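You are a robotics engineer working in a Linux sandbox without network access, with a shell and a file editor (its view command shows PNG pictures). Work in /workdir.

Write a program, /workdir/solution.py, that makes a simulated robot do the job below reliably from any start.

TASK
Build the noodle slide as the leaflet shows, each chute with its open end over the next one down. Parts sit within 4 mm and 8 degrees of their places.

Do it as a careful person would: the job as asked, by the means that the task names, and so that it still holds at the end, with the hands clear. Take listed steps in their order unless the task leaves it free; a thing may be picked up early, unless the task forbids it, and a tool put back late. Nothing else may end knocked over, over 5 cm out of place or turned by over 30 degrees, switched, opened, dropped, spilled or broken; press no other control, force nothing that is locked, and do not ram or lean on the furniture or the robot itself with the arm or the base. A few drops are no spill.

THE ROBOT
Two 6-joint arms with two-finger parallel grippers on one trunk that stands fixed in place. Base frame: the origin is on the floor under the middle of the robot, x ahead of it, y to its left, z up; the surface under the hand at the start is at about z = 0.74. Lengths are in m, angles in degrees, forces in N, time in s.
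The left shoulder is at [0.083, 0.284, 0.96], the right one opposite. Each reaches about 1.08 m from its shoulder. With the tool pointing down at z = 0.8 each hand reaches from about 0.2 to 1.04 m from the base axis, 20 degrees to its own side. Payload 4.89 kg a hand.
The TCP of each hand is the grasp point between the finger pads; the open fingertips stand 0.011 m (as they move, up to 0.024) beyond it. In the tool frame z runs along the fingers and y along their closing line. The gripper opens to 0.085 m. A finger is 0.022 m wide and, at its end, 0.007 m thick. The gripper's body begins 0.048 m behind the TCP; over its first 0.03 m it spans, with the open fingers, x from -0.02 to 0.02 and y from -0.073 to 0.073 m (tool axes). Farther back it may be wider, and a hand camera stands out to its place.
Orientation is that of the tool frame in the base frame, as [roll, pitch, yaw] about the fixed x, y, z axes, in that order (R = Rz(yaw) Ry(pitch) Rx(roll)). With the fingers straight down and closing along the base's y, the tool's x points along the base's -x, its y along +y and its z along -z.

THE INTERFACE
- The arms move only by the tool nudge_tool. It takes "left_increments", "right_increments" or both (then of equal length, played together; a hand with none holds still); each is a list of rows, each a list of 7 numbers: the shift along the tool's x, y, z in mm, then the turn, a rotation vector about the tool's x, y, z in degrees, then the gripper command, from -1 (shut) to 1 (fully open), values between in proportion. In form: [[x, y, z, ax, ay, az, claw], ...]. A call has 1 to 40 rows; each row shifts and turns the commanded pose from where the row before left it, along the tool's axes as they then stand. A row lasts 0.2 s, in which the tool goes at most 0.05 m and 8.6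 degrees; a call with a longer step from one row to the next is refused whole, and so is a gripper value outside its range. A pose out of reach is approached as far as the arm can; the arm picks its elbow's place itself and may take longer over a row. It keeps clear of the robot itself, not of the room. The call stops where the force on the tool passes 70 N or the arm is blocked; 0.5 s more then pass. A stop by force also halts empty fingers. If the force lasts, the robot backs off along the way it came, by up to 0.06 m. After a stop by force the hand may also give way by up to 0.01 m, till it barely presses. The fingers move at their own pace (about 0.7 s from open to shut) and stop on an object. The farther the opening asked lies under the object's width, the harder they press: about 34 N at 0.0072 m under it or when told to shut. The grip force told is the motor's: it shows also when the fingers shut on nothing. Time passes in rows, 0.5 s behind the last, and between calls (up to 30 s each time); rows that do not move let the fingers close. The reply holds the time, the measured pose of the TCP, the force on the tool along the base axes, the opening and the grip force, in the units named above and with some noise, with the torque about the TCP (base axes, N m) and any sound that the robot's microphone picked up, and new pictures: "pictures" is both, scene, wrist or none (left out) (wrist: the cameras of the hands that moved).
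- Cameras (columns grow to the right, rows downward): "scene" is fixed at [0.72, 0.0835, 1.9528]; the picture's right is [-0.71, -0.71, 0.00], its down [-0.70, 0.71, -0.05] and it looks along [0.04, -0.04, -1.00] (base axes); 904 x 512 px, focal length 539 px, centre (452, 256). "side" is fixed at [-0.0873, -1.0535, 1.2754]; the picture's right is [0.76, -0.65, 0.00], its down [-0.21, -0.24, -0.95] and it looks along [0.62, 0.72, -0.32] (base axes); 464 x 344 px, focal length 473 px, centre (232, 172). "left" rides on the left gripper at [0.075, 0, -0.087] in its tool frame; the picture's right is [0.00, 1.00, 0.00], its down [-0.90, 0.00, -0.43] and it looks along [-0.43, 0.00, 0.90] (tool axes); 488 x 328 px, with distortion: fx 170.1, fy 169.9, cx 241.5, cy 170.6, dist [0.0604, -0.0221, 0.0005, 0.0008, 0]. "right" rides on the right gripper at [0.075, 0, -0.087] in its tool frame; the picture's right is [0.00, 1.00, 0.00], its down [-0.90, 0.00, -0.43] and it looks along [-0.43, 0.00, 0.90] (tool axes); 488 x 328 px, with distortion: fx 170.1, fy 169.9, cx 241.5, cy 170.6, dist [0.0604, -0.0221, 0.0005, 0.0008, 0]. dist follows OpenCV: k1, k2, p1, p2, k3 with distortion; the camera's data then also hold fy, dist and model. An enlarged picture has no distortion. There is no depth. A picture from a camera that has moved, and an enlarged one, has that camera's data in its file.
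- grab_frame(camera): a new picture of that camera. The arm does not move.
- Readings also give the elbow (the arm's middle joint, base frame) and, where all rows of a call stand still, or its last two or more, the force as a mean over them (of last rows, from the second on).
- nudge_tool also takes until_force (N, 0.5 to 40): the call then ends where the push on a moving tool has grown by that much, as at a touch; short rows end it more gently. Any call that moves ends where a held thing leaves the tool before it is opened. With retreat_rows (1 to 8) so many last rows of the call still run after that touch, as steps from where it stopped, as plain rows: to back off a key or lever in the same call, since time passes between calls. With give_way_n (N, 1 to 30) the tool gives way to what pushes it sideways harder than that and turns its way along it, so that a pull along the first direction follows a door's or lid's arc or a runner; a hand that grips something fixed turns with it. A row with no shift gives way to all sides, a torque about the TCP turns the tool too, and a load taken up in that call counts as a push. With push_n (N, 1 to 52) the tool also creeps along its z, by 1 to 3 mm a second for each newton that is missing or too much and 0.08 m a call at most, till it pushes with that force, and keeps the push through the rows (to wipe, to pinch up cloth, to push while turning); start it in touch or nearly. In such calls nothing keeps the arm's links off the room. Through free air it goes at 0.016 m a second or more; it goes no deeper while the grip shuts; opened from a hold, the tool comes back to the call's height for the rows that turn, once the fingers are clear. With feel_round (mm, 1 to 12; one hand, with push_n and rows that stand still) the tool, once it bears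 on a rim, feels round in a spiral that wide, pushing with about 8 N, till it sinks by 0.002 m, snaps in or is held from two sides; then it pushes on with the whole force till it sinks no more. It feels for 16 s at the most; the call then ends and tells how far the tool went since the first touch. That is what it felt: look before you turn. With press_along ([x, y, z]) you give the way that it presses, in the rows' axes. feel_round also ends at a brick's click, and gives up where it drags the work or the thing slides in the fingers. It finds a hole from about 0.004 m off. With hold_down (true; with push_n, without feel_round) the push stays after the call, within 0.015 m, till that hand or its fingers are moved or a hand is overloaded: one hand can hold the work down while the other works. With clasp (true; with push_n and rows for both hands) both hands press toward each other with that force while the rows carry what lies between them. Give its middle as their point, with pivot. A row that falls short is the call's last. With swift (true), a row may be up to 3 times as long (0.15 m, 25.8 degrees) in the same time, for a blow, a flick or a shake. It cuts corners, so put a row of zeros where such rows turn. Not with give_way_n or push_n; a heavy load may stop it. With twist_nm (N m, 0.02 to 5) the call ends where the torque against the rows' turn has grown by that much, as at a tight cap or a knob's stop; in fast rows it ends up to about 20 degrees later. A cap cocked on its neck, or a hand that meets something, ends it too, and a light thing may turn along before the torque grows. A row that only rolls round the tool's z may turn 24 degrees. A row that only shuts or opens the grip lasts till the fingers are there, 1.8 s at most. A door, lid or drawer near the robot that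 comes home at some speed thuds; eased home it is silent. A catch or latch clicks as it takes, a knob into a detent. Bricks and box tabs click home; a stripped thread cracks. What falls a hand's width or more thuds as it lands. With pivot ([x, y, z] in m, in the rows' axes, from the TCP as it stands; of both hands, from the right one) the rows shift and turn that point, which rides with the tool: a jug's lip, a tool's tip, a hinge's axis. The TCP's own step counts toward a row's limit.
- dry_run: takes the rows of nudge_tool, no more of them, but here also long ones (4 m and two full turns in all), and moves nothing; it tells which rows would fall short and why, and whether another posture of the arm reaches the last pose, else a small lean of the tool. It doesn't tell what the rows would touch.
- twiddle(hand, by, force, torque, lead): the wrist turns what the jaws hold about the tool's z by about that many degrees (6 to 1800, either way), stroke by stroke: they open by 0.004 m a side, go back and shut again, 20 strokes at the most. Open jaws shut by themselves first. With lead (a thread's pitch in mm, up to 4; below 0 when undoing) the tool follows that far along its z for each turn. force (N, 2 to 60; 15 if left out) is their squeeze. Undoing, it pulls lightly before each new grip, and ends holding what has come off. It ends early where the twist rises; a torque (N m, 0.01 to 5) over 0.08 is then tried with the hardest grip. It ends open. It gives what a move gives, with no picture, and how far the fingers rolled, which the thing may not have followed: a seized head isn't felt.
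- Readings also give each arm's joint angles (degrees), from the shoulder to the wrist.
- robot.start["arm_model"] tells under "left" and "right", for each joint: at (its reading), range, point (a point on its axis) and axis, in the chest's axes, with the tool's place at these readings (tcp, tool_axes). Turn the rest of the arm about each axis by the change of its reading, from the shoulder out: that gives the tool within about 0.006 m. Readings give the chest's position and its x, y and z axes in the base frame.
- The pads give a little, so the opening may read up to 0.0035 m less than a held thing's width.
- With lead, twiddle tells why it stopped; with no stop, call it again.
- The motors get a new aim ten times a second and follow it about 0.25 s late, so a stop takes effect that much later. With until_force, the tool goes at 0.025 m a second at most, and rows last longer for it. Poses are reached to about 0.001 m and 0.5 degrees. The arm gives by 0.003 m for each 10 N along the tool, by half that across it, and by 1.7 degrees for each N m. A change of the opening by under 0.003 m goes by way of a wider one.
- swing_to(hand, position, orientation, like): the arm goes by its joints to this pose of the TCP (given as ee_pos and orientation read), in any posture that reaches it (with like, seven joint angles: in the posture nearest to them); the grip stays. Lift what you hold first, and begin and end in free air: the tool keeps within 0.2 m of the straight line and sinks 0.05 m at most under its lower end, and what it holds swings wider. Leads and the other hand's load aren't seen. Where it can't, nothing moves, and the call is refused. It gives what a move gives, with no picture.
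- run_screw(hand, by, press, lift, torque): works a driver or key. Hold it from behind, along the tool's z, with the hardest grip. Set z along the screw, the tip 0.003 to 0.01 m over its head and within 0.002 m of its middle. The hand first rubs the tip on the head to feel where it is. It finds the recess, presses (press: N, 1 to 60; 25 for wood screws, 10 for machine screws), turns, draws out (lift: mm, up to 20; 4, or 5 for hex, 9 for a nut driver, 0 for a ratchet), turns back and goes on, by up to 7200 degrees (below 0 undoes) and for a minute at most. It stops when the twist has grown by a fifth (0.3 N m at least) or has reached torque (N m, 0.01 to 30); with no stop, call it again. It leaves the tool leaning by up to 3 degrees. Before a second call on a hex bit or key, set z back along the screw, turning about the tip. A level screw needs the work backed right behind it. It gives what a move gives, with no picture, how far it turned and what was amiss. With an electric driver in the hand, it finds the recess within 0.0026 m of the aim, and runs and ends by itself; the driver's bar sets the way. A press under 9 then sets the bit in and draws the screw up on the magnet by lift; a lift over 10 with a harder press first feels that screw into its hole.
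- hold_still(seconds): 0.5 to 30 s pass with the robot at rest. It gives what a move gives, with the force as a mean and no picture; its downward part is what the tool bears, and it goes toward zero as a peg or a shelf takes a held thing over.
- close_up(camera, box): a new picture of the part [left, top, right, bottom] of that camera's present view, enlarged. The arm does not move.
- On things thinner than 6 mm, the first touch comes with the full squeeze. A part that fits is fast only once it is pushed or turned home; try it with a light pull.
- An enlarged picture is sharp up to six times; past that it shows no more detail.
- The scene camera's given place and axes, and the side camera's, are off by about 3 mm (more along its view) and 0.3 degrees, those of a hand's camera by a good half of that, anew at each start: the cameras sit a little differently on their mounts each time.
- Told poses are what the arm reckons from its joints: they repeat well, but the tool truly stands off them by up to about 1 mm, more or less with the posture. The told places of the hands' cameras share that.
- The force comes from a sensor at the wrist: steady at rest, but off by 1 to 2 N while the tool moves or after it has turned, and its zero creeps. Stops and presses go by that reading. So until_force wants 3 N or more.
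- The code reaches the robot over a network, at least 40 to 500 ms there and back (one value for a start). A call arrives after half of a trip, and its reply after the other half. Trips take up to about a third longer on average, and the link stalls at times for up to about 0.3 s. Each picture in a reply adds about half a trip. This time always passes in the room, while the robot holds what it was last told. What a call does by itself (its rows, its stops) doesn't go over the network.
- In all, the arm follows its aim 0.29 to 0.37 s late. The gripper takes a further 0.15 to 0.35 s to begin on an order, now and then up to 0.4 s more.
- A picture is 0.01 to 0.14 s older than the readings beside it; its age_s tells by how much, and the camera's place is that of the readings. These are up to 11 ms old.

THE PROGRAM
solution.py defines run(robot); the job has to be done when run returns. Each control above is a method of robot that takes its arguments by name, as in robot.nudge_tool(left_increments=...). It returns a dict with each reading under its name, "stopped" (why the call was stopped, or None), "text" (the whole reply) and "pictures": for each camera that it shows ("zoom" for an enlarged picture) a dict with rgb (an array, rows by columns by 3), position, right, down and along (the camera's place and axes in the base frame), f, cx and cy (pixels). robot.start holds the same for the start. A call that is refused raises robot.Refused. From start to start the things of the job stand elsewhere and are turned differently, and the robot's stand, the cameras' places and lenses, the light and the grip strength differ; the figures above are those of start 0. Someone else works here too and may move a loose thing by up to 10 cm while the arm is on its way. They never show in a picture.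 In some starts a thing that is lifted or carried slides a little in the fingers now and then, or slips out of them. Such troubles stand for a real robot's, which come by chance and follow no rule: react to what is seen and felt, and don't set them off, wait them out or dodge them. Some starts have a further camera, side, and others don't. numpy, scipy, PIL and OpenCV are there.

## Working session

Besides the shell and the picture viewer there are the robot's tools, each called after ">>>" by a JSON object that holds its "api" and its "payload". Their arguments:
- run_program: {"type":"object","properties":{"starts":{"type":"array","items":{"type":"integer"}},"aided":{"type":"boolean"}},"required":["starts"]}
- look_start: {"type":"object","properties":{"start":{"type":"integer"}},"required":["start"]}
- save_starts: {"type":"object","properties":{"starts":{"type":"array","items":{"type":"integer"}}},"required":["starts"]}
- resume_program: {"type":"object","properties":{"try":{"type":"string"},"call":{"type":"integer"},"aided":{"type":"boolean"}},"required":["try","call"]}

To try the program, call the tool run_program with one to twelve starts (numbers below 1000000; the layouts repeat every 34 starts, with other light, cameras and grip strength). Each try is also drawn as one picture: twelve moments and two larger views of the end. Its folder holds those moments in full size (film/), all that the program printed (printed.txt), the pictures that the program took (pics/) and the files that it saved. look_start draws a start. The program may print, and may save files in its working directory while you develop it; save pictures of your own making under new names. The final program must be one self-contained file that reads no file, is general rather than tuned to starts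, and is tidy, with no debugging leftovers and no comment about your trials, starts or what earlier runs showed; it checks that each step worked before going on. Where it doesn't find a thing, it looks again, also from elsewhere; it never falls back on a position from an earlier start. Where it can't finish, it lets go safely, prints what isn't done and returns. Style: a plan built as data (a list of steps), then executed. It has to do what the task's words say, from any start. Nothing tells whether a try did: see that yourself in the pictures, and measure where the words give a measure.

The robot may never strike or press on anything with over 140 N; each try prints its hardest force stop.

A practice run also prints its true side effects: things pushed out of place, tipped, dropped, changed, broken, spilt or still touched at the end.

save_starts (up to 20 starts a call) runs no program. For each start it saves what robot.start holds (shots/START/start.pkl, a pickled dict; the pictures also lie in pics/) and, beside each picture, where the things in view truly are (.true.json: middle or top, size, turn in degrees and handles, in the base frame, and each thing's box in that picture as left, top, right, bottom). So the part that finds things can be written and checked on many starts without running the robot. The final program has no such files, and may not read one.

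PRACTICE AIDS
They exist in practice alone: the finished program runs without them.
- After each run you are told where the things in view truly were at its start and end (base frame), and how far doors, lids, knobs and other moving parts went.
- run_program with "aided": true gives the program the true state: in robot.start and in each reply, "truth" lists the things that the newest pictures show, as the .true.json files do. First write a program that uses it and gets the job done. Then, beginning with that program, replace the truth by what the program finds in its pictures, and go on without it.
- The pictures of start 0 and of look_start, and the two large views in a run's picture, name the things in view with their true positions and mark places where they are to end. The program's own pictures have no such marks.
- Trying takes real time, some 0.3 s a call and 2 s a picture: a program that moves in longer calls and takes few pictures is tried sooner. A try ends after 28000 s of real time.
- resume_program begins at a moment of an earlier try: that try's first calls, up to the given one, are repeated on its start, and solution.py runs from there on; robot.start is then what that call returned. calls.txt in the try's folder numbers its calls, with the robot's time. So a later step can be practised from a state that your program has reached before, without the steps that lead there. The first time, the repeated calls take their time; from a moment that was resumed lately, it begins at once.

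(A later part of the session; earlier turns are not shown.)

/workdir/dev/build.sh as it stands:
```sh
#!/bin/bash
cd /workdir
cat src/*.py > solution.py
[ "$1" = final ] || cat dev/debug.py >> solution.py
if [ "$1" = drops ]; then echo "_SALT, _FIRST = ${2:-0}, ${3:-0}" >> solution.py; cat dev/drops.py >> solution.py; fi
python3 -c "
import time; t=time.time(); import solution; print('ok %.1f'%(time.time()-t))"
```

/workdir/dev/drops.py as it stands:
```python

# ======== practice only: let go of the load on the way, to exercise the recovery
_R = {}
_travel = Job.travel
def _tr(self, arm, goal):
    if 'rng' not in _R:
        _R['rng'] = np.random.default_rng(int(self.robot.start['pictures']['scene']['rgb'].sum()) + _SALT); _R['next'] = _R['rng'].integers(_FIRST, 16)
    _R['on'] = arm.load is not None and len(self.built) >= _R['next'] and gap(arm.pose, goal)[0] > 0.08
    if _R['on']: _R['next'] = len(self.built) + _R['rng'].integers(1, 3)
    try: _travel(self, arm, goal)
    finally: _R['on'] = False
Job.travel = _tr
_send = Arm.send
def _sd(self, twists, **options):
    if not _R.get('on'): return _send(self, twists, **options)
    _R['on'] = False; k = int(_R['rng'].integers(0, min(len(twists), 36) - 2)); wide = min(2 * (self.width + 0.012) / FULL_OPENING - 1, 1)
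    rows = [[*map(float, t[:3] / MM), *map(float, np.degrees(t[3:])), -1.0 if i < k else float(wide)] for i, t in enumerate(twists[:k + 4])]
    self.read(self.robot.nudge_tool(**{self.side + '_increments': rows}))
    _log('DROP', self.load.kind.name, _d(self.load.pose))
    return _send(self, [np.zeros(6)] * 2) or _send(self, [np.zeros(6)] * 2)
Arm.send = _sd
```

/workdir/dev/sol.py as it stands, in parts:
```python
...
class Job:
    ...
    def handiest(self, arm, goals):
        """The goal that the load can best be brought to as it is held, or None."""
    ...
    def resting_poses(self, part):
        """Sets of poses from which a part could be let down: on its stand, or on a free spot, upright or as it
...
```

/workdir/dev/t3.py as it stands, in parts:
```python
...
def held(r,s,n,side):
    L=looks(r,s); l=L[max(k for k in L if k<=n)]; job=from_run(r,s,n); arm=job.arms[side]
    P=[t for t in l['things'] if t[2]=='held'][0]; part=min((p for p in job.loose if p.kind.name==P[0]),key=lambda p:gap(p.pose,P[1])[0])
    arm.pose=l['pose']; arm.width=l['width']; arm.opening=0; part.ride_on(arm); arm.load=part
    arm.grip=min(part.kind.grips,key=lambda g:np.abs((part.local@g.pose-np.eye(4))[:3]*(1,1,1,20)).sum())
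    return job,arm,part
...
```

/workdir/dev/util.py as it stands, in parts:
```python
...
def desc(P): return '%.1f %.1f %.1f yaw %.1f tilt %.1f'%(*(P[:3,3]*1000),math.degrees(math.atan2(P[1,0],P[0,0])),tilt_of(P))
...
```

```bash
cd /workdir; cat src/50_plan.py src/40_arm.py
```

```text
# ---------------------------------------------------------------- keeping clear, and choosing grips

LOW = TABLE + 17 * MM  # above the rims and pegs of the trays
LINK_RADIUS, HAND_RADIUS = 58 * MM, 120 * MM
HOVER = 9 * MM  # how far above the table a spout is let go when the fingers reach under its foot
BACKED_OFF = shift(0, 0, -75 * MM)

Carry = collections.namedtuple('Carry', 'arm part grip stage')  # stage is a pose on the table, None for the goal


class Obstacles:
    """The surfaces of things, to measure how clear of them an arm stays."""

    def __init__(self, things):
        points = np.concatenate([carry(t.pose, t.shape.cloud) for t in things] + [np.full((1, 3), 9.0)])
        self.points = points[points[:, 2] > TABLE + 8 * MM].astype(np.float32)
        self.tree = cKDTree(self.points)

    def distance(self, points):
        return self.tree.query(points, distance_upper_bound=0.15)[0].min()

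    def clearance(self, arm, joints, opening, load=None, floor=LOW):
        """The least gap, up to 30 mm, of the arm, its gripper and the load (a thing in the tool's frame)."""
        pose, chain = arm.linkage.place(joints)
        gripper = Gripper.at(opening)
        local = carry(inverse(pose).astype(np.float32), self.points)
        x, y, z = local.T
        near = (np.abs(x - 0.02) < 0.11) & (np.abs(y) < 0.105) & (np.abs(z + 0.05) < 0.105)
        corners, balls = carry(pose, gripper.corners), np.linspace(chain[2:-1], chain[3:], 5).reshape(-1, 3)
        links = min(self.tree.query(balls, distance_upper_bound=0.1)[0].min(), balls[:, 2].min() - LOW,
                    arm.wall - balls[:, 1].max(), arm.neighbour.query(balls)[0].min() - HAND_RADIUS)
        gaps = [30 * MM, links - LINK_RADIUS, gripper.distances(local[near]).min(), corners[:, 2].min() - floor,
                arm.wall - corners[:, 1].max()]
        if load is not None:
            points = carry(pose @ load.local, load.shape.cloud[::3])
            gaps += [self.tree.query(points, distance_upper_bound=0.03)[0].min(), points[:, 2].min() - LOW]
        return min(gaps)

    def allow(self, arm, pose, opening, margin, load=None, floor=LOW):
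        joints, reached = arm.linkage.solve(pose)
        return reached and self.clearance(arm, joints, opening, load, floor) >= margin


def sweep(arm, stops, stride, degrees):
    """Joint angles in small steps from stop to stop."""
    path = []
    for a, b in zip(stops, stops[1:]):
        poses = [arm.linkage.place(joints)[0] for joints in np.linspace(a, b, 5)]
        distance, angle = np.max([gap(p, q) for p, q in zip(poses, poses[1:])], axis=0)
        path += list(np.linspace(a, b, 1 + math.ceil(4.4 * max(distance / stride, angle / degrees, 0.01)))[1:])
    return path


def raised(arm, pose, height, inward):
    """Joint angles above a pose, drawn toward the shoulder at least as far as the reach demands."""
    toward = unit((arm.linkage.root - pose[:3, 3]) * (1, 1, 0))
    poses = np.array([shift(*(toward * d + Z_AXIS * max(height - pose[2, 3], 0))) @ pose
                      for d in inward + np.arange(0, 0.2, 0.01)])
    joints, reached = arm.linkage.solve(poses)
    return joints[reached.argmax()]


def route(arm, obstacles, goal):
    """The stops, as joint angles, of the lowest clear way to a pose, or None."""
    ends = (arm.pose, goal)
    first, last = (arm.linkage.solve(pose)[0] for pose in ends)
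    opening = arm.width if arm.load else max(arm.opening, arm.width)
    slack = [obstacles.clearance(arm, joints, opening, arm.load) - 2 * MM for joints in (first, last)]

    def clear(joints, care):
        pose = arm.linkage.place(joints)[0]
        margin = care * min(18 * MM, *(s / care + 0.12 * gap(pose, end)[0] for s, end in zip(slack, ends)))
        return obstacles.clearance(arm, joints, opening, arm.load) >= margin

    detours = ((0, 0), (0.06, 0), (0, 10), (0.15, 0), (0.15, 10))  # drawn in (m), swung toward the middle (degrees)
    for care, (inward, swing), height in itertools.product((1, 0.3), detours, np.arange(0.75, 1.16, 0.03)):
        if height > min(pose[2, 3] for pose in ends) or height < 0.76:
            up, over = (raised(arm, pose, height, inward) for pose in ends)
            halfway = [(up + over) / 2 + (swing, 0, 0, 0, 0, 0)] if swing else []
            stops = [first, up, *halfway, over, last]
            path = sweep(arm, stops, 12 * MM, 5)
            if all(clear(joints, care) for k in range(4) for joints in path[k::4]):
                return stops
    return None


def awkwardness(arm, tools, rise, bend=0):
    """A cost for each tool pose; infinite unless it, and the poses above and behind it, are in reach
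    with the elbow bent by at least so much."""
    joints, reached = arm.linkage.solve(tools)
    for other in (shift(0, 0, rise) @ tools, tools @ BACKED_OFF):
        near, also = arm.linkage.solve(other)
        reached &= also & (np.abs(near - joints).max(-1) < 60)
        joints[..., 2] = np.minimum(joints[..., 2], near[..., 2])
    slant = np.degrees(np.arccos(np.clip(-tools[..., 2, 2], -1, 1)))
    cost = (slant / 35) ** 2 + (np.maximum(35 - joints[..., 2], 0) / 12) ** 2
    cost += (np.maximum(np.abs(joints[..., 5]) - 130, 0) / 35) ** 2
    return np.where(reached & (slant < 70) & (joints[..., 2] >= bend), cost, np.inf)


def swing_cost(arm, joints):
    """A cost for each set of joint angles that grows with how far the arm is from it."""
    return np.abs(joints - arm.linkage.solve(arm.pose)[0]).max(1) / 250


def suits(kind, grip):
    """Whether the gripper has room round the part itself in this grip."""
    if grip.fits is None:
        points = carry(inverse(grip.pose), kind.shape.cloud)
        shut = Gripper.at(grip.width).distances(points)
        grip.fits = (Gripper.at(grip.opening).distances(points).min() > 0.19 * grip.spare
                     and shut[:2].min() > -2.5 * MM and shut[4:].min() > 3 * MM)
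    return grip.fits


def upset(pose):
    """0 for a part that stands, 1 for one on its side, 2 for one upside down."""
    return round(tilt_of(pose) / 90)


def slant_costs(kind, rest):
    """A cost for each grip on a part that rests so; infinite where the hand would meet the table."""
    slants = np.degrees(np.arccos(np.clip(-(rest @ kind.grip_poses)[:, 2, 2], -1, 1)))
    clear = [slant < 70 and carry(rest @ grip.pose, Gripper.at(grip.width).corners)[:, 2].min() > 3 * MM
             and suits(kind, grip) for slant, grip in zip(slants, kind.grips)]
    return np.where(clear, (slants / 35) ** 2, np.inf)


def ways_to_rest(part):
    """How a part may be set down: upright, or else no more upset than it is, a round one with the same side up."""
    upright, *others = part.kind.rests
    yield upright
    if part.kind is SPOUT and upset(part.pose):
        yield shift(z=HOVER) @ upright
    for rest in sorted(others, key=upset):
        if 0 < upset(rest) <= upset(part.pose) and (part.kind is not CHUTE or abs(rest[2, 0]) < 0.5):
            roll = math.degrees(math.atan2(*rest[2, 1::-1]) - math.atan2(*part.pose[2, 1::-1]))
            yield rest @ turn(Z_AXIS, roll * is_round(part.kind, upright))


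def floor_by(part, headroom):
    """How low the fingers may go by a part; by one that stands they keep headroom for the rim of a tray."""
    lowest = part.corners[:, 2].min()
    standing = tilt_of(part.pose) < 25 and lowest > TABLE - 3 * MM
    return np.clip(lowest + headroom * standing, TABLE, LOW - 2 * MM)


def has_room(arm, obstacles, kind, pose, grip, floor):
    """Whether an open hand can come to a part at this pose, shut on it and leave again."""
    tool = pose @ grip.pose
    return (carry(tool, Gripper.at(grip.width).corners)[:, 2].min() > floor + 3 * MM
            and suits(kind, grip)
            and all(obstacles.allow(arm, tool @ shift(0, 0, -back * MM), grip.opening, share * grip.spare,
                                    floor=TABLE - 2 * MM)
                    for back, share in ((0, 0.23), (25, 0.3), (50, 0.4), (75, 0.55))))


class Chooser:
    """Finds the easiest way to take one of some parts and bring it to one of some poses.
    A careful one keeps the fingers above the trays' rims, and some reach to spare."""

    def __init__(self, takers, arms, obstacles_without, is_bare, banned=(), careful=True):
        self.takers, self.arms, self.is_bare, self.banned = takers, arms, is_bare, banned
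        self.headroom, self.bend = (10 * MM, 19) if careful else (0, 0)
        self.obstacles_without = functools.cache(obstacles_without)
        self.checked = {}

    def room(self, arm, part, pose, index, floor=None):
        key = (arm, part, pose.tobytes(), index)
        if key not in self.checked:
            kind, headroom = part.kind, 0 if self.is_bare(pose[None, :3, 3])[0] else self.headroom
            floor = floor or floor_by(Thing(kind, pose), headroom)
            self.checked[key] = has_room(arm, self.obstacles_without(part), kind, pose, kind.grips[index], floor)
        return self.checked[key]

    def costs(self, arm, kind, poses):
        """The cost of each grip at each pose; dearer near tool poses at which something went wrong."""
        tools = poses[:, None] @ kind.grip_poses
        costs = awkwardness(arm, tools, kind.depth + 15 * MM, self.bend) + kind.grip_costs / 2
        for pose in self.banned:
            costs += 4 * ((np.abs(tools - pose)[..., :3, :] * (1, 1, 1, 12)).max((-1, -2)) < 0.3)
        return costs

    def taking_costs(self, arm, part):
        joints = arm.linkage.solve(part.pose @ part.kind.grip_poses @ BACKED_OFF)[0]
        return self.costs(arm, part.kind, part.pose[None]) + swing_cost(arm, joints)

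    def direct(self, parts, goals, limit=16):
        """A carry that takes one of the parts to a goal in one go, or None."""
        rows, pairs = [], list(itertools.product(self.takers, parts))
        for k, (arm, part) in enumerate(pairs):
            costs = self.taking_costs(arm, part) + self.costs(arm, part.kind, goals)
            rows += [(costs[goal, index], k, goal, index) for goal, index in np.argwhere(costs < limit)]
        for _, k, goal, index in sorted(rows):
            arm, part = pairs[k]
            if self.room(arm, part, part.pose, index) and self.room(arm, part, goals[goal], index):
                return Carry(arm, part, part.kind.grips[index], None)
        return None

    def varied(self, arms, part, poses, extra=0.0):
        """Cost, arm and index of grips with room at any of the poses: the cheapest few of each sort."""
        found, counts = [], collections.Counter()
        for arm in arms:
            costs = self.costs(arm, part.kind, poses)
            totals = costs + extra
            for k, index in sorted(np.argwhere(totals < 16).tolist(), key=lambda pair: totals[tuple(pair)])[:2500]:
                grip = part.kind.grips[index]
                sort = (arm, grip.cost, *np.round(2.5 * (poses[k] @ grip.pose)[:2, 2]))
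                if counts[sort] < 4 and self.room(arm, part, poses[k], index):
                    counts[sort] += 1
                    found.append((costs[k, index], arm, index))
        return found

    def takes(self, part, extra=0.0):
        return self.varied(self.takers, part, part.pose[None], extra)

    def is_handy(self, part):
        """Whether a part can be taken with ease, in several ways."""
        return sum(cost < 5 for cost, _, _ in self.takes(part)) >= 6

    def onward(self, part, rest, goals):
        """The grips that bring a part from a rest to a goal, or to a rest in which it is less upset."""
        kind, here = part.kind, slant_costs(part.kind, rest)
        found = [] if goals is None else self.varied(self.arms, part, goals, here)
        for better in (r for r in ways_to_rest(part) if upset(r) < upset(rest)):
            costs = slant_costs(kind, better) + kind.grip_costs / 2 + 2
            found += [(costs[index], arm, index) for arm in self.arms for index in np.argsort(costs + here)[:16]
                      if np.isfinite(costs + here)[index]]
        return found

    def relayed(self, part, goals, spots):
        """A carry to a free spot, from where the part can go on to a goal (if any) or at least lies in the open."""
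        toward = (part.pose if goals is None else goals[0])[:3, 3]
        spots = sorted(spots, key=lambda spot: math.dist(spot, toward))
        spots = spots[:150] + spots[150::5]
        for rest in ways_to_rest(part) if spots else ():
            legs = [self.takes(part, slant_costs(part.kind, rest))]
            if legs[0] and goals is not None:
                legs.append(self.onward(part, rest, goals))
            if all(legs) and (ways := list(itertools.islice(self.stagings(part, rest, spots, legs, toward), 25))):
                return min(ways, key=lambda way: way[0])[1]
        return None

    def stagings(self, part, rest, spots, legs, toward):
        """Costs and carries to poses on the spots at which a grip of each leg has room, the promising ones first."""
        kind, rise = part.kind, part.kind.depth + 15 * MM
        centred = shift(*-carry(rest, kind.shape.middle)[:2]) @ rest
        stages = np.array([shift(*spot) @ spin @ centred for spot in spots for spin in turns(Z_AXIS, 15)])
        costs = [np.array([awkwardness(arm, stages @ kind.grip_poses[index], rise, self.bend)
                           + kind.grip_costs[index] / 2 + cost for cost, arm, index in leg]) for leg in legs]
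        detours = 2 * np.linalg.norm(stages[:, :3, 3] - toward, axis=1)
        hopes = sum(c.min(0) for c in costs) + detours
        hopes += 0.7 * hopes.reshape(len(spots), -1).argsort().argsort().ravel()  # try many spots, not many spins
        fitting = (k for k in np.argsort(hopes) if np.isfinite(hopes[k]) and self.fits_at(part, stages[k]))
        for k in itertools.islice(fitting, 300):
            picks = [self.best_at(part, stages[k], leg, c[:, k]) for leg, c in zip(legs, costs)]
            if all(picks):
                _, arm, index = picks[0]
                yield detours[k] + sum(pick[0] for pick in picks), Carry(arm, part, kind.grips[index], stages[k])

    def best_at(self, part, stage, options, costs):
        """Cost, arm and grip index of the cheapest option that has room at a pose on the bare table, or None."""
        cheapest = ((costs[k], *options[k][1:]) for k in np.argsort(costs)[:25] if np.isfinite(costs[k]))
        return next((pick for pick in cheapest if self.room(pick[1], part, stage, pick[2], TABLE)), None)

    def fits_at(self, part, pose):
        points = carry(pose, part.shape.cloud[::3])
        return (self.is_bare(points[points[:, 2] < points[:, 2].min() + 20 * MM]).mean() > 0.97
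                and self.obstacles_without(part).distance(points) > 15 * MM)


# ---------------------------------------------------------------- moving and looking with an arm

FULL_OPENING = 0.085


class Thing:
    """A thing in the room; it may ride on the base or in a hand."""

    def __init__(self, kind, pose):
        self.kind, self.shape, self.local, self.carrier = kind, kind.shape, pose, None
        self.inspected = False

    @property
    def pose(self):
        return self.local if self.carrier is None else self.carrier.pose @ self.local

    @pose.setter
    def pose(self, pose):
        self.local = pose if self.carrier is None else inverse(self.carrier.pose) @ pose

    @property
    def middle(self):
        return carry(self.pose, self.shape.middle)

    @property
    def corners(self):
        return carry(self.pose, self.shape.corners)

    def ride_on(self, carrier):
        pose, self.carrier = self.pose, carrier
        self.pose = pose


class Arm:
    """One arm with its gripper and camera."""

    def __init__(self, robot, side):
        self.robot, self.side = robot, side
        self.linkage = Linkage(robot.start, side)
        self.opening, self.load, self.grip, self.way_out = FULL_OPENING, None, None, None
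        self.read(robot.start)
        self.lens = robot.start['pictures'][side]
        self.eye = inverse(self.pose) @ View(self.lens).told
        self.mount, self.gains, self.calibrated = np.eye(4), np.ones(3), False
        self.rest = shift(0.4, 0.42 * self.linkage.sign, 1.0) @ pointing(0)
        chain = self.linkage.place(self.linkage.solve(self.rest)[0])[1]
        chain = np.r_[chain, [self.rest[:3, 3]]] * (1, -1, 1)
        self.neighbour = cKDTree(np.linspace(chain[:-1], chain[1:], 12).reshape(-1, 3))  # the other arm at rest
        self.wall = math.inf  # the y of the wall along the table's left edge, once that is seen

    def read(self, reply):
        self.pose = shift(*reply[self.side + '_ee_pos'])
        self.pose[:3, :3] = Rotation.from_euler('xyz', reply[self.side + '_orientation'], degrees=True).as_matrix()
        self.width = reply[self.side + '_grip_width']

    def holds(self):
        return self.width > max(self.grip.width - 15 * MM, 0.8 * MM)

    def send(self, twists, **options):
        """Play rows of motion; tells whether a touch ended them."""
        claw = min(2 * self.opening / FULL_OPENING - 1, 1)
        rows = [[*map(float, twist[:3] / MM), *map(float, np.degrees(twist[3:])), float(claw)] for twist in twists]
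        for first in range(0, len(rows), 40):
            reply = self.robot.nudge_tool(**{self.side + '_increments': rows[first:first + 40]}, **options)
            self.read(reply)
            if self.load and not self.holds():
                raise Setback(f'the {self.load.kind.name} is not in the fingers')
            if reply['stopped'] and 'as was asked' not in reply['stopped']:
                raise Setback(f'the {self.side} arm was stopped: {reply["stopped"]}')
            if reply['stopped']:
                return True
        return False

    def follow(self, poses, stride=30 * MM, pause=1, **options):
        """Go straight from pose to pose, and stay for some rows at the last; tells whether a touch ended that."""
        twists, here = [], self.pose
        for pose in poses:
            distance, angle = gap(here, pose)
            count = max(1, math.ceil(distance / stride), math.ceil(angle / 7.5))
            steps = [between(here, pose, k / count) for k in range(count + 1)]
            twists += [to_twist(inverse(a) @ b) for a, b in zip(steps, steps[1:])]
            here = pose
        touched = self.send(twists + [np.zeros(6)] * pause, **options)
        if not touched and gap(self.pose, here)[0] > 20 * MM:
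            raise Setback(f'the {self.side} arm fell short of where it was sent')
        return touched

    def set_opening(self, opening):
        self.opening = opening
        self.send([np.zeros(6)] * 2)

    def look(self, points=None, past_load=False):
        """A picture just wide enough for the points, blind where the hand is in the way."""
        size = np.array(self.lens['rgb'].shape[1::-1], float)
        middle, span = size / 2, size
        if points is not None:
            local = carry(inverse(self.pose @ self.eye), points)
            flat = np.clip(local[:, :2] / np.maximum(local[:, 2:], 0.01), -1.5, 1.5)
            pixels = flat * self.lens['f'] + (self.lens['cx'], self.lens['cy'])
            span = size * np.clip(((np.ptp(pixels, axis=0) * 1.1 + 24) / size).max(), 1 / 5, 1)
            middle = np.clip((pixels.min(0) + pixels.max(0)) / 2, span / 2, size - span / 2)
        reply = self.robot.close_up(camera=self.side, box=np.r_[middle - span / 2, middle + span / 2].round().tolist())
        view = View(reply['pictures']['zoom'], self.mount, self.gains)
        self.pose = view.told @ inverse(self.eye)
        view.paint(view.blind, Gripper.at(self.width).hulls[:-1], self.pose)
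        if past_load and self.load:
            view.paint(view.blind, self.load.shape.hulls, self.load.pose)
        view.blind = cv2.dilate(view.blind, np.ones((3, 3)), iterations=round(view.f / 60))
        return view
```

```bash
cd /workdir/dev; cat > t5.py <<'E'
from t3 import *
import time
job,arm,part=held(24,26,511,0); t=time.time()
for k,poses in enumerate(job.resting_poses(part)):
    if len(poses):
        h=job.handiest(arm,poses)
        if h is not None: print(k,desc(h)); break
print(k,time.time()-t)
E
timeout 200 python3 t5.py
(timeout 540 python3 plan_test.py 0 1 2 3 4 5 6 7 26 > p1.txt 2>&1 &) ; timeout 540 python3 plan_test.py 8 9 10 11 12 13 14 15 23 > p2.txt 2>&1; sleep 10; cat p1.txt p2.txt
```

```text
171 695.9 -26.9 749.0 yaw -30.0 tilt 0.0
171 7.964177370071411
0 ok 70s | ch:r23/w5/c6 sp:l0>(756,111)
1 ok 71s |
2 ok 75s | ch:r16>(691,-20) sp:r0>(690,178)
3 ok 70s lo:l15>(980,515) ch:r45/w4/c6>(944,-424) | ch:r16/w4/c6 ch:l30/w40/c2 sp:r0>(695,179)
4 ok 56s |
5 ok 61s | ch:r19/w40/c5 sp:r0>(700,181)
6 ok 65s | ch:r23/w5/c6 sp:r0>(736,101)
7 ok 64s lo:l15>(920,485) | sp:r0>(684,120)
8 ok 67s ch:r27/w6/c8>(949,-581) |
9 ok 81s | ch:r30>(696,-145) sp:r0>(689,-1)
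10 ok 67s |
11 ok 62s | ch:r30/w4/c7
12 ok 60s | sp:l0>(709,-1)
13 ok 53s |
14 ok 59s | ch:r34/w5/c8 sp:r30>(706,186)
15 ok 64s | sh:l30>(750,-159) sp:r0>(715,-68) sp:l59
```

```bash
cd /workdir/dev; cat p1.txt | tail -2; (timeout 570 python3 plan_test.py 26 16 17 18 19 20 21 22 > p1.txt 2>&1 &) ; timeout 570 python3 plan_test.py 23 24 25 27 28 29 30 31 > p2.txt 2>&1; sleep 5; cat p1.txt p2.txt
```

```text
6 ok 65s | ch:r23/w5/c6 sp:r0>(736,101)
7 ok 64s lo:l15>(920,485) | sp:r0>(684,120)
26 ok 56s | lo:l60 ch:r23/w5/c6>(693,-58) sp:r0>(701,56)
16 ok 50s ch:r45/w4/c6>(971,-515) |
17 ok 63s | ch:r30>(648,71)
18 ok 54s lo:l30>(845,430) |
19 ok 36s |
20 ok 47s | sp:r0>(689,115)
21 ok 74s | ch:r23/w5/c6 sp:r0>(719,98)
22 ok 87s | ch:r30>(701,60) sp:r0>(720,161)
23 ok 56s | ch:r23/w5/c6 ch:r30>(811,-508)
24 ok 58s | ch:r30>(686,-9)
25 ok 54s | sp:r0>(693,24)
27 ok 55s lo:l30>(965,480) | ch:r18/w5/c6 sp:r0>(679,68)
28 ok 41s |
29 ok 58s sh:l30>(975,480) | ch:r33/w40/c6 sp:r15>(690,135)
30 ok 79s | ch:r8/w40/c4 sp:r0>(691,56)
31 ok 75s | ch:r47>(716,-19) sp:r0>(709,53)
```

```bash
cd /workdir; dev/build.sh final; cp solution.py /tmp/final_v2.py; md5sum solution.py; tail -5 solution.py
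```

```text
ok 1.1
0f7096b494ceabcce6e6974edb6953d9  solution.py
    guarded(job.free_hands)
    for arm in job.arms:
        guarded(job.park, arm)
    if job.to_do():
        print('Not done:', ', '.join(f'{step.kind.name} on the {step.site}' for step in job.to_do()))
```

>>> {"api": "run_program", "payload": {"starts": [32,33,54,55,56,57,58,59,60,61,62,63]}}

```text
start 32: the program ran to its end; ended at 1143 s after 541 calls; force stops 0; side effects: none; picture: runs/025_start32/film.png
truly, at the start (base frame, m): noodle slide base middle [0.85, 0.154, 0.765], turned -85.0 degrees; short post middle [0.685, 0.259, 0.764], turned 62.0 degrees; chute middle [0.697, -0.116, 0.765], turned -90.0 degrees; long post middle [0.773, 0.693, 0.782], turned 166.0 degrees; chute middle [0.804, -0.337, 0.761], turned -84.0 degrees; long post middle [0.723, 0.413, 0.786], turned -52.0 degrees; short post middle [0.624, 0.367, 0.764], turned 171.0 degrees; chute middle [0.855, -0.116, 0.765], turned -90.0 degrees; long post middle [0.622, 0.411, 0.782], turned -90.0 degrees; long post middle [0.635, 0.149, 0.782], turned -3.0 degrees; chute middle [1.028, -0.196, 0.761], turned -48.0 degrees; long post middle [1.031, 0.532, 0.782], turned 56.0 degrees; long post middle [1.101, 0.402, 0.782], turned 17.0 degrees; short post middle [0.93, 0.367, 0.768], turned -49.0 degrees; spout middle [0.672, 0.014, 0.759], turned -40.0 degrees; water wheel middle [0.905, -0.24, 0.769], turned -90.0 degrees
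truly, at the end (base frame, m): noodle slide base middle [0.85, 0.154, 0.765], turned -85.0 degrees; short post middle [0.919, 0.293, 0.922], turned 5.0 degrees; chute middle [0.825, 0.07, 0.811], turned 95.0 degrees; long post middle [0.927, 0.201, 0.796], turned -177.0 degrees; chute middle [0.935, 0.101, 0.883], turned -86.0 degrees; long post middle [0.927, 0.201, 0.868], turned 5.0 degrees; short post middle [0.935, 0.096, 0.85], turned 95.0 degrees; chute middle [0.897, 0.032, 0.847], turned -175.0 degrees; long post middle [0.936, 0.096, 0.796], turned -86.0 degrees; long post middle [0.919, 0.293, 0.796], turned 5.0 degrees; chute middle [0.926, 0.205, 0.919], turned -85.0 degrees; long post middle [0.893, 0.032, 0.796], turned 6.0 degrees; long post middle [0.919, 0.292, 0.868], turned 5.0 degrees; short post middle [0.825, 0.074, 0.778], turned -85.0 degrees; spout middle [0.92, 0.277, 0.953], turned -85.0 degrees; water wheel middle [0.818, 0.164, 0.782], turned -85.0 degrees
Setback: the long post is not in the fingers

start 33: the program ran to its end; ended at 1106 s after 526 calls; force stops 0; side effects: none; picture: runs/025_start33/film.png
truly, at the start (base frame, m): noodle slide base middle [0.849, -0.064, 0.765], turned -90.0 degrees; short post middle [0.919, 0.313, 0.768], turned 172.0 degrees; chute middle [0.678, -0.096, 0.761], turned 89.0 degrees; long post middle [0.627, 0.104, 0.782], turned 116.0 degrees; chute middle [0.781, -0.534, 0.761], turned -107.0 degrees; long post middle [0.704, 0.186, 0.786], turned 102.0 degrees; short post middle [0.656, 0.048, 0.764], turned 25.0 degrees; chute middle [0.855, -0.316, 0.765], turned -90.0 degrees; long post middle [0.873, 0.317, 0.786], turned 14.0 degrees; long post middle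 [0.923, 0.404, 0.782], turned 24.0 degrees; chute middle [0.959, -0.305, 0.765], turned -167.0 degrees; long post middle [0.869, 0.417, 0.782], turned -81.0 degrees; long post middle [0.805, 0.446, 0.782], turned 43.0 degrees; short post middle [0.684, 0.24, 0.768], turned 101.0 degrees; spout middle [0.72, -0.4, 0.763], turned 97.0 degrees; water wheel middle [0.905, -0.44, 0.769], turned -90.0 degrees
truly, at the end (base frame, m): noodle slide base middle [0.849, -0.064, 0.765], turned -90.0 degrees; short post middle [0.929, 0.069, 0.922], turned -180.0 degrees; chute middle [0.886, -0.189, 0.847], turned -179.0 degrees; long post middle [0.929, -0.023, 0.796], turned 90.0 degrees; chute middle [0.817, -0.145, 0.811], turned 91.0 degrees; long post middle [0.929, 0.069, 0.796], turned -179.0 degrees; short post middle [0.93, -0.128, 0.85], turned 0.0 degrees; chute middle [0.929, -0.018, 0.919], turned -89.0 degrees; long post middle [0.929, 0.069, 0.868], turned 1.0 degrees; long post middle [0.929, -0.023, 0.868], turned 0.0 degrees; chute middle [0.93, -0.124, 0.883], turned -90.0 degrees; long post middle [0.882, -0.189, 0.796], turned -89.0 degrees; long post middle [0.93, -0.128, 0.796], turned 0.0 degrees; short post middle [0.818, -0.141, 0.778], turned 91.0 degrees; spout middle [0.929, 0.053, 0.953], turned -90.0 degrees; water wheel middle [0.817, -0.052, 0.782], turned -90.0 degrees
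Setback: the short post is not in the fingers

start 54: the program ran to its end; ended at 836 s after 454 calls; force stops 0; side effects: none; picture: runs/025_start54/film.png
truly, at the start (base frame, m): noodle slide base middle [0.832, -0.042, 0.765], turned -88.0 degrees; short post middle [0.893, 0.354, 0.768], turned 90.0 degrees; chute middle [0.698, -0.568, 0.761], turned -167.0 degrees; long post middle [0.684, -0.141, 0.782], turned -90.0 degrees; chute middle [0.776, -0.316, 0.765], turned -90.0 degrees; long post middle [0.783, 0.317, 0.786], turned -6.0 degrees; short post middle [1.035, 0.244, 0.764], turned -40.0 degrees; chute middle [0.918, -0.275, 0.765], turned 147.0 degrees; long post middle [0.883, 0.414, 0.782], turned -123.0 degrees; long post middle [0.79, 0.444, 0.782], turned -11.0 degrees; chute middle [0.988, -0.419, 0.761], turned -70.0 degrees; long post middle [0.804, 0.371, 0.786], turned 132.0 degrees; long post middle [0.651, -0.081, 0.782], turned 88.0 degrees; short post middle [0.623, 0.335, 0.764], turned 120.0 degrees; spout middle [0.862, -0.509, 0.759], turned -33.0 degrees; water wheel middle [0.905, -0.44, 0.769], turned -90.0 degrees
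truly, at the end (base frame, m): noodle slide base middle [0.832, -0.042, 0.765], turned -88.0 degrees; short post middle [0.803, -0.12, 0.778], turned 91.0 degrees; chute middle [0.803, -0.125, 0.811], turned 91.0 degrees; long post middle [0.911, 0.0, 0.796], turned -87.0 degrees; chute middle [0.914, -0.1, 0.883], turned -88.0 degrees; long post middle [0.868, -0.166, 0.796], turned -88.0 degrees; short post middle [0.914, -0.104, 0.85], turned -88.0 degrees; chute middle [0.873, -0.166, 0.847], turned -178.0 degrees; long post middle [0.914, -0.105, 0.796], turned -178.0 degrees; long post middle [0.911, 0.0, 0.868], turned -87.0 degrees; chute middle [0.911, 0.005, 0.919], turned -88.0 degrees; long post middle [0.908, 0.092, 0.868], turned 92.0 degrees; long post middle [0.908, 0.092, 0.796], turned -178.0 degrees; short post middle [0.908, 0.092, 0.922], turned 1.0 degrees; spout middle [0.908, 0.076, 0.953], turned -89.0 degrees; water wheel middle [0.8, -0.031, 0.782], turned -87.0 degrees

start 55: the program ran to its end; ended at 950 s after 485 calls; force stops 0; side effects: none; picture: runs/025_start55/film.png
truly, at the start (base frame, m): noodle slide base middle [0.874, -0.05, 0.765], turned -86.0 degrees; short post middle [0.703, -0.079, 0.764], turned -76.0 degrees; chute middle [0.709, -0.3, 0.765], turned 95.0 degrees; long post middle [0.931, 0.347, 0.786], turned 22.0 degrees; chute middle [0.776, -0.316, 0.765], turned -90.0 degrees; long post middle [0.719, 0.328, 0.786], turned -38.0 degrees; short post middle [0.708, 0.174, 0.768], turned -47.0 degrees; chute middle [0.882, -0.306, 0.765], turned -121.0 degrees; long post middle [0.817, 0.512, 0.782], turned -98.0 degrees; long post middle [0.951, 0.461, 0.782], turned 33.0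 degrees; chute middle [0.999, -0.363, 0.762], turned -112.0 degrees; long post middle [0.773, 0.176, 0.786], turned 44.0 degrees; long post middle [0.719, 0.032, 0.782], turned 114.0 degrees; short post middle [0.749, 0.419, 0.764], turned 80.0 degrees; spout middle [0.786, -0.47, 0.763], turned -92.0 degrees; water wheel middle [0.905, -0.44, 0.769], turned -90.0 degrees
truly, at the end (base frame, m): noodle slide base middle [0.874, -0.05, 0.765], turned -86.0 degrees; short post middle [0.847, -0.128, 0.778], turned -87.0 degrees; chute middle [0.919, -0.173, 0.847], turned -176.0 degrees; long post middle [0.951, -0.005, 0.868], turned -88.0 degrees; chute middle [0.951, -0.001, 0.919], turned -87.0 degrees; long post middle [0.914, -0.173, 0.796], turned -86.0 degrees; short post middle [0.959, -0.109, 0.85], turned -86.0 degrees; chute middle [0.847, -0.133, 0.811], turned 93.0 degrees; long post middle [0.946, 0.087, 0.868], turned -86.0 degrees; long post middle [0.952, -0.005, 0.796], turned 3.0 degrees; chute middle [0.959, -0.105, 0.883], turned -86.0 degrees; long post middle [0.946, 0.087, 0.796], turned -86.0 degrees; long post middle [0.958, -0.11, 0.796], turned 94.0 degrees; short post middle [0.945, 0.087, 0.922], turned 94.0 degrees; spout middle [0.946, 0.071, 0.953], turned -86.0 degrees; water wheel middle [0.841, -0.039, 0.782], turned -86.0 degrees
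Setback: the cup is not between the fingers

start 56: the program ran to its end; ended at 1095 s after 481 calls; force stops 0; side effects: none; picture: runs/025_start56/film.png
truly, at the start (base frame, m): noodle slide base middle [0.861, 0.018, 0.765], turned -88.0 degrees; short post middle [0.677, 0.364, 0.768], turned 12.0 degrees; chute middle [0.672, -0.119, 0.761], turned -98.0 degrees; long post middle [0.685, 0.216, 0.786], turned -13.0 degrees; chute middle [0.784, -0.445, 0.761], turned -126.0 degrees; long post middle [0.701, 0.491, 0.782], turned -129.0 degrees; short post middle [0.652, 0.027, 0.764], turned -145.0 degrees; chute middle [0.827, -0.218, 0.765], turned 161.0 degrees; long post middle [0.666, 0.144, 0.782], turned 44.0 degrees; long post middle [0.891, 0.51, 0.782], turned -172.0 degrees; chute middle [1.056, -0.277, 0.761], turned 1.0 degrees; long post middle [0.843, 0.273, 0.786], turned -42.0 degrees; long post middle [0.778, 0.376, 0.786], turned 3.0 degrees; short post middle [0.743, 0.255, 0.768], turned -140.0 degrees; spout middle [0.639, -0.353, 0.759], turned 11.0 degrees; water wheel middle [0.905, -0.39, 0.769], turned -90.0 degrees
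truly, at the end (base frame, m): noodle slide base middle [0.861, 0.018, 0.765], turned -88.0 degrees; short post middle [0.943, -0.044, 0.85], turned 2.0 degrees; chute middle [0.943, -0.04, 0.883], turned -88.0 degrees; long post middle [0.937, 0.152, 0.796], turned 92.0 degrees; chute middle [0.831, -0.065, 0.811], turned 92.0 degrees; long post middle [0.897, -0.106, 0.796], turned -88.0 degrees; short post middle [0.831, -0.06, 0.778], turned -178.0 degrees; chute middle [0.901, -0.106, 0.847], turned -178.0 degrees; long post middle [0.943, -0.045, 0.796], turned 2.0 degrees; long post middle [0.94, 0.06, 0.868], turned 92.0 degrees; chute middle [0.94, 0.064, 0.919], turned -88.0 degrees; long post middle [0.94, 0.06, 0.796], turned -88.0 degrees; long post middle [0.937, 0.153, 0.868], turned 2.0 degrees; short post middle [0.937, 0.152, 0.922], turned 91.0 degrees; spout middle [0.937, 0.136, 0.953], turned -89.0 degrees; water wheel middle [0.828, 0.028, 0.782], turned -88.0 degrees

start 57: the program ran to its end; ended at 989 s after 449 calls; force stops 0; side effects: none; picture: runs/025_start57/film.png
truly, at the start (base frame, m): noodle slide base middle [0.851, -0.038, 0.765], turned -5.0 degrees; short post middle [0.788, 0.503, 0.764], turned -13.0 degrees; chute middle [0.678, -0.358, 0.761], turned 92.0 degrees; long post middle [0.852, 0.215, 0.786], turned 117.0 degrees; chute middle [0.826, -0.266, 0.765], turned -90.0 degrees; long post middle [1.004, 0.216, 0.786], turned -108.0 degrees; short post middle [0.751, 0.153, 0.764], turned -57.0 degrees; chute middle [0.906, -0.25, 0.765], turned 97.0 degrees; long post middle [0.896, 0.296, 0.786], turned -49.0 degrees; long post middle [0.836, 0.163, 0.782], turned -97.0 degrees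; chute middle [1.051, -0.293, 0.761], turned 177.0 degrees; long post middle [0.998, 0.114, 0.782], turned -73.0 degrees; long post middle [0.943, 0.494, 0.782], turned 47.0 degrees; short post middle [0.872, 0.351, 0.768], turned 61.0 degrees; spout middle [0.758, -0.303, 0.763], turned -127.0 degrees; water wheel middle [0.955, -0.39, 0.769], turned -90.0 degrees
truly, at the end (base frame, m): noodle slide base middle [0.851, -0.038, 0.765], turned -5.0 degrees; short post middle [0.923, 0.036, 0.85], turned -95.0 degrees; chute middle [0.979, -0.012, 0.847], turned -95.0 degrees; long post middle [0.726, 0.053, 0.796], turned 85.0 degrees; chute middle [0.929, -0.076, 0.811], turned 175.0 degrees; long post middle [0.818, 0.045, 0.868], turned -95.0 degrees; short post middle [0.925, -0.076, 0.778], turned -95.0 degrees; chute middle [0.919, 0.036, 0.883], turned -5.0 degrees; long post middle [0.726, 0.053, 0.868], turned -95.0 degrees; long post middle [0.818, 0.045, 0.796], turned -95.0 degrees; chute middle [0.813, 0.045, 0.919], turned -5.0 degrees; long post middle [0.978, -0.016, 0.796], turned -95.0 degrees; long post middle [0.923, 0.036, 0.796], turned -5.0 degrees; short post middle [0.726, 0.053, 0.922], turned -5.0 degrees; spout middle [0.742, 0.051, 0.953], turned -5.0 degrees; water wheel middle [0.836, -0.069, 0.782], turned -5.0 degrees

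start 58: the program ran to its end; ended at 928 s after 459 calls; force stops 0; side effects: none; picture: runs/025_start58/film.png
truly, at the start (base frame, m): noodle slide base middle [0.841, -0.049, 0.765], turned -93.0 degrees; short post middle [0.804, 0.364, 0.768], turned -64.0 degrees; chute middle [0.674, -0.294, 0.765], turned 103.0 degrees; long post middle [0.624, 0.224, 0.782], turned -120.0 degrees; chute middle [0.755, -0.33, 0.765], turned 92.0 degrees; long post middle [0.815, 0.46, 0.782], turned 91.0 degrees; short post middle [0.671, -0.123, 0.764], turned -172.0 degrees; chute middle [0.832, -0.351, 0.765], turned 85.0 degrees; long post middle [0.695, 0.176, 0.786], turned 137.0 degrees; long post middle [0.665, 0.09, 0.782], turned 29.0 degrees; chute middle [1.056, -0.532, 0.761], turned 12.0 degrees; long post middle [0.904, 0.366, 0.786], turned -27.0 degrees; long post middle [0.908, 0.455, 0.782], turned -165.0 degrees; short post middle [0.878, 0.283, 0.768], turned 134.0 degrees; spout middle [0.641, -0.517, 0.759], turned -83.0 degrees; water wheel middle [0.905, -0.44, 0.769], turned -90.0 degrees
truly, at the end (base frame, m): noodle slide base middle [0.841, -0.049, 0.765], turned -93.0 degrees; short post middle [0.918, -0.118, 0.85], turned -93.0 degrees; chute middle [0.872, -0.176, 0.847], turned 178.0 degrees; long post middle [0.923, -0.013, 0.796], turned 177.0 degrees; chute middle [0.918, -0.114, 0.883], turned -93.0 degrees; long post middle [0.867, -0.175, 0.796], turned 88.0 degrees; short post middle [0.806, -0.124, 0.778], turned 177.0 degrees; chute middle [0.805, -0.128, 0.811], turned 87.0 degrees; long post middle [0.918, -0.118, 0.796], turned 87.0 degrees; long post middle [0.927, 0.079, 0.796], turned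 177.0 degrees; chute middle [0.923, -0.008, 0.919], turned -92.0 degrees; long post middle [0.923, -0.012, 0.868], turned -92.0 degrees; long post middle [0.927, 0.079, 0.868], turned 177.0 degrees; short post middle [0.927, 0.079, 0.922], turned 88.0 degrees; spout middle [0.927, 0.062, 0.953], turned -92.0 degrees; water wheel middle [0.809, -0.036, 0.782], turned -93.0 degrees

start 59: the program ran to its end; ended at 1006 s after 456 calls; force stops 0; side effects: none; picture: runs/025_start59/film.png
truly, at the start (base frame, m): noodle slide base middle [0.858, -0.046, 0.765], turned -96.0 degrees; short post middle [0.82, 0.336, 0.768], turned -47.0 degrees; chute middle [0.697, -0.316, 0.765], turned -90.0 degrees; long post middle [0.689, 0.074, 0.782], turned 106.0 degrees; chute middle [0.776, -0.316, 0.765], turned -90.0 degrees; long post middle [0.64, 0.351, 0.782], turned 131.0 degrees; short post middle [0.822, 0.216, 0.768], turned -1.0 degrees; chute middle [0.855, -0.316, 0.765], turned -90.0 degrees; long post middle [0.654, -0.047, 0.782], turned -27.0 degrees; long post middle [0.83, 0.289, 0.786], turned 10.0 degrees; chute middle [1.021, -0.45, 0.761], turned -100.0 degrees; long post middle [0.639, 0.028, 0.782], turned -77.0 degrees; long post middle [0.914, 0.197, 0.786], turned -9.0 degrees; short post middle [0.881, 0.31, 0.768], turned -37.0 degrees; spout middle [0.936, -0.527, 0.759], turned 14.0 degrees; water wheel middle [0.905, -0.44, 0.769], turned -90.0 degrees
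truly, at the end (base frame, m): noodle slide base middle [0.858, -0.046, 0.765], turned -96.0 degrees; short post middle [0.818, -0.12, 0.778], turned -96.0 degrees; chute middle [0.931, -0.114, 0.883], turned -96.0 degrees; long post middle [0.877, -0.174, 0.796], turned 84.0 degrees; chute middle [0.882, -0.174, 0.847], turned 174.0 degrees; long post middle [0.942, -0.014, 0.868], turned -6.0 degrees; short post middle [0.931, -0.119, 0.85], turned -6.0 degrees; chute middle [0.818, -0.124, 0.811], turned 84.0 degrees; long post middle [0.951, 0.077, 0.796], turned 84.0 degrees; long post middle [0.951, 0.077, 0.868], turned 84.0 degrees; chute middle [0.942, -0.01, 0.919], turned -96.0 degrees; long post middle [0.931, -0.119, 0.796], turned -97.0 degrees; long post middle [0.942, -0.014, 0.796], turned -6.0 degrees; short post middle [0.951, 0.077, 0.922], turned -6.0 degrees; spout middle [0.95, 0.062, 0.953], turned -96.0 degrees; water wheel middle [0.829, -0.031, 0.782], turned 84.0 degrees

start 60: the program ran to its end; ended at 1064 s after 522 calls; force stops 0; side effects: none; picture: runs/025_start60/film.png
truly, at the start (base frame, m): noodle slide base middle [0.872, -0.102, 0.765], turned -90.0 degrees; short post middle [0.721, 0.127, 0.768], turned 32.0 degrees; chute middle [0.696, -0.171, 0.761], turned -112.0 degrees; long post middle [0.721, 0.009, 0.782], turned 32.0 degrees; chute middle [0.733, -0.364, 0.765], turned 61.0 degrees; long post middle [1.024, 0.295, 0.782], turned -60.0 degrees; short post middle [0.8, 0.461, 0.764], turned 171.0 degrees; chute middle [0.88, -0.359, 0.765], turned -120.0 degrees; long post middle [0.918, 0.276, 0.786], turned 159.0 degrees; long post middle [0.904, 0.174, 0.786], turned 158.0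 degrees; chute middle [1.072, -0.493, 0.761], turned 120.0 degrees; long post middle [1.061, 0.229, 0.782], turned -176.0 degrees; long post middle [0.775, 0.251, 0.786], turned 56.0 degrees; short post middle [0.625, 0.168, 0.764], turned 69.0 degrees; spout middle [0.811, -0.605, 0.759], turned 82.0 degrees; water wheel middle [0.905, -0.49, 0.769], turned -90.0 degrees
truly, at the end (base frame, m): noodle slide base middle [0.872, -0.102, 0.765], turned -90.0 degrees; short post middle [0.951, 0.03, 0.922], turned -88.0 degrees; chute middle [0.953, -0.162, 0.883], turned -89.0 degrees; long post middle [0.951, 0.03, 0.796], turned 90.0 degrees; chute middle [0.841, -0.183, 0.811], turned 90.0 degrees; long post middle [0.951, 0.03, 0.868], turned -90.0 degrees; short post middle [0.952, -0.166, 0.85], turned 91.0 degrees; chute middle [0.909, -0.227, 0.847], turned -179.0 degrees; long post middle [0.904, -0.227, 0.796], turned -178.0 degrees; long post middle [0.952, -0.167, 0.796], turned -179.0 degrees; chute middle [0.952, -0.057, 0.919], turned -89.0 degrees; long post middle [0.952, -0.061, 0.868], turned -179.0 degrees; long post middle [0.952, -0.061, 0.796], turned 0.0 degrees; short post middle [0.841, -0.179, 0.778], turned 0.0 degrees; spout middle [0.952, 0.014, 0.953], turned -87.0 degrees; water wheel middle [0.841, -0.09, 0.782], turned -90.0 degrees
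Setback: the cup is not in the fingers

start 61: the program ran to its end; ended at 961 s after 473 calls; force stops 0; side effects: none; picture: runs/025_start61/film.png
truly, at the start (base frame, m): noodle slide base middle [0.826, -0.007, 0.765], turned -87.0 degrees; short post middle [0.631, 0.287, 0.764], turned 177.0 degrees; chute middle [0.678, -0.499, 0.761], turned -160.0 degrees; long post middle [0.623, 0.391, 0.782], turned 121.0 degrees; chute middle [0.776, -0.266, 0.765], turned -90.0 degrees; long post middle [0.707, 0.341, 0.786], turned -100.0 degrees; short post middle [0.91, 0.406, 0.768], turned -3.0 degrees; chute middle [0.855, -0.266, 0.765], turned -90.0 degrees; long post middle [1.048, 0.279, 0.782], turned 148.0 degrees; long post middle [0.669, 0.462, 0.782], turned 85.0 degrees; chute middle [1.008, -0.356, 0.761], turned -45.0 degrees; long post middle [0.639, 0.186, 0.782], turned 80.0 degrees; long post middle [0.986, 0.077, 0.782], turned 52.0 degrees; short post middle [0.646, 0.116, 0.764], turned -56.0 degrees; spout middle [0.733, -0.373, 0.763], turned -166.0 degrees; water wheel middle [0.905, -0.39, 0.769], turned -90.0 degrees
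truly, at the end (base frame, m): noodle slide base middle [0.826, -0.007, 0.765], turned -87.0 degrees; short post middle [0.91, -0.068, 0.85], turned -177.0 degrees; chute middle [0.87, -0.129, 0.847], turned -177.0 degrees; long post middle [0.9, 0.129, 0.868], turned 93.0 degrees; chute middle [0.91, -0.064, 0.883], turned -87.0 degrees; long post middle [0.865, -0.13, 0.796], turned -86.0 degrees; short post middle [0.9, 0.129, 0.922], turned 3.0 degrees; chute middle [0.799, -0.09, 0.811], turned 93.0 degrees; long post middle [0.91, -0.067, 0.796], turned 93.0 degrees; long post middle [0.904, 0.037, 0.868], turned -89.0 degrees; chute middle [0.904, 0.041, 0.919], turned -88.0 degrees; long post middle [0.9, 0.129, 0.796], turned 93.0 degrees; long post middle [0.904, 0.037, 0.796], turned 92.0 degrees; short post middle [0.799, -0.085, 0.778], turned -87.0 degrees; spout middle [0.901, 0.113, 0.953], turned -88.0 degrees; water wheel middle [0.796, 0.003, 0.782], turned -87.0 degrees

start 62: the program ran to its end; ended at 766 s after 433 calls; force stops 0; side effects: none; picture: runs/025_start62/film.png
truly, at the start (base frame, m): noodle slide base middle [0.788, -0.126, 0.765], turned -14.0 degrees; short post middle [0.687, 0.352, 0.764], turned 21.0 degrees; chute middle [0.685, -0.623, 0.761], turned -137.0 degrees; long post middle [0.881, 0.083, 0.786], turned -98.0 degrees; chute middle [0.765, -0.433, 0.765], turned -98.0 degrees; long post middle [0.628, 0.136, 0.782], turned -23.0 degrees; short post middle [0.775, 0.32, 0.764], turned -25.0 degrees; chute middle [0.868, -0.431, 0.765], turned -87.0 degrees; long post middle [0.676, 0.066, 0.786], turned -135.0 degrees; long post middle [0.773, 0.359, 0.782], turned 85.0 degrees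; chute middle [0.934, -0.416, 0.765], turned -90.0 degrees; long post middle [0.946, 0.091, 0.786], turned 119.0 degrees; long post middle [0.882, 0.242, 0.786], turned -41.0 degrees; short post middle [0.639, 0.213, 0.764], turned -157.0 degrees; spout middle [0.647, -0.308, 0.759], turned 179.0 degrees; water wheel middle [0.905, -0.539, 0.769], turned -90.0 degrees
truly, at the end (base frame, m): noodle slide base middle [0.788, -0.126, 0.765], turned -14.0 degrees; short post middle [0.871, -0.065, 0.85], turned -104.0 degrees; chute middle [0.859, -0.177, 0.811], turned 166.0 degrees; long post middle [0.871, -0.065, 0.796], turned -104.0 degrees; chute middle [0.765, -0.038, 0.919], turned -14.0 degrees; long post middle [0.917, -0.126, 0.796], turned -14.0 degrees; short post middle [0.68, -0.016, 0.922], turned -14.0 degrees; chute middle [0.918, -0.122, 0.847], turned -104.0 degrees; long post middle [0.68, -0.017, 0.796], turned -104.0 degrees; long post middle [0.68, -0.016, 0.868], turned 76.0 degrees; chute middle [0.867, -0.064, 0.883], turned -14.0 degrees; long post middle [0.769, -0.039, 0.868], turned 76.0 degrees; long post middle [0.769, -0.039, 0.796], turned -104.0 degrees; short post middle [0.855, -0.176, 0.778], turned 166.0 degrees; spout middle [0.695, -0.02, 0.953], turned -14.0 degrees; water wheel middle [0.768, -0.154, 0.782], turned -14.0 degrees

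start 63: the program ran to its end; ended at 1061 s after 565 calls; force stops 0; side effects: none; picture: runs/025_start63/film.png
truly, at the start (base frame, m): noodle slide base middle [0.835, 0.005, 0.765], turned -90.0 degrees; short post middle [0.909, 0.34, 0.768], turned -139.0 degrees; chute middle [0.682, -0.245, 0.765], turned 50.0 degrees; long post middle [0.945, 0.414, 0.786], turned 76.0 degrees; chute middle [0.776, -0.266, 0.765], turned -90.0 degrees; long post middle [0.802, 0.386, 0.786], turned 145.0 degrees; short post middle [0.976, 0.078, 0.764], turned 18.0 degrees; chute middle [0.855, -0.239, 0.765], turned 103.0 degrees; long post middle [0.693, 0.349, 0.786], turned 58.0 degrees; long post middle [0.709, 0.222, 0.786], turned 100.0 degrees; chute middle [0.997, -0.29, 0.761], turned -70.0 degrees; long post middle [0.66, 0.081, 0.782], turned 107.0 degrees; long post middle [0.686, -0.05, 0.782], turned -71.0 degrees; short post middle [0.842, 0.488, 0.764], turned 103.0 degrees; spout middle [0.968, -0.512, 0.759], turned -91.0 degrees; water wheel middle [0.905, -0.39, 0.769], turned -90.0 degrees
truly, at the end (base frame, m): noodle slide base middle [0.835, 0.005, 0.765], turned -90.0 degrees; short post middle [0.915, -0.061, 0.85], turned -90.0 degrees; chute middle [0.803, -0.076, 0.811], turned 90.0 degrees; long post middle [0.915, 0.045, 0.796], turned 1.0 degrees; chute middle [0.872, -0.12, 0.847], turned -180.0 degrees; long post middle [0.915, 0.137, 0.796], turned 90.0 degrees; short post middle [0.916, 0.137, 0.922], turned 0.0 degrees; chute middle [0.915, 0.049, 0.919], turned -90.0 degrees; long post middle [0.915, 0.045, 0.868], turned -90.0 degrees; long post middle [0.916, 0.137, 0.868], turned 0.0 degrees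; chute middle [0.915, -0.057, 0.883], turned -90.0 degrees; long post middle [0.867, -0.12, 0.796], turned 90.0 degrees; long post middle [0.915, -0.061, 0.796], turned -90.0 degrees; short post middle [0.803, -0.072, 0.778], turned 90.0 degrees; spout middle [0.916, 0.12, 0.953], turned -91.0 degrees; water wheel middle [0.803, 0.017, 0.782], turned -90.0 degrees
Setback: the cup is not between the fingers
Setback: the chute is not between the fingers
Setback: the chute cannot be put in place as it is held
```

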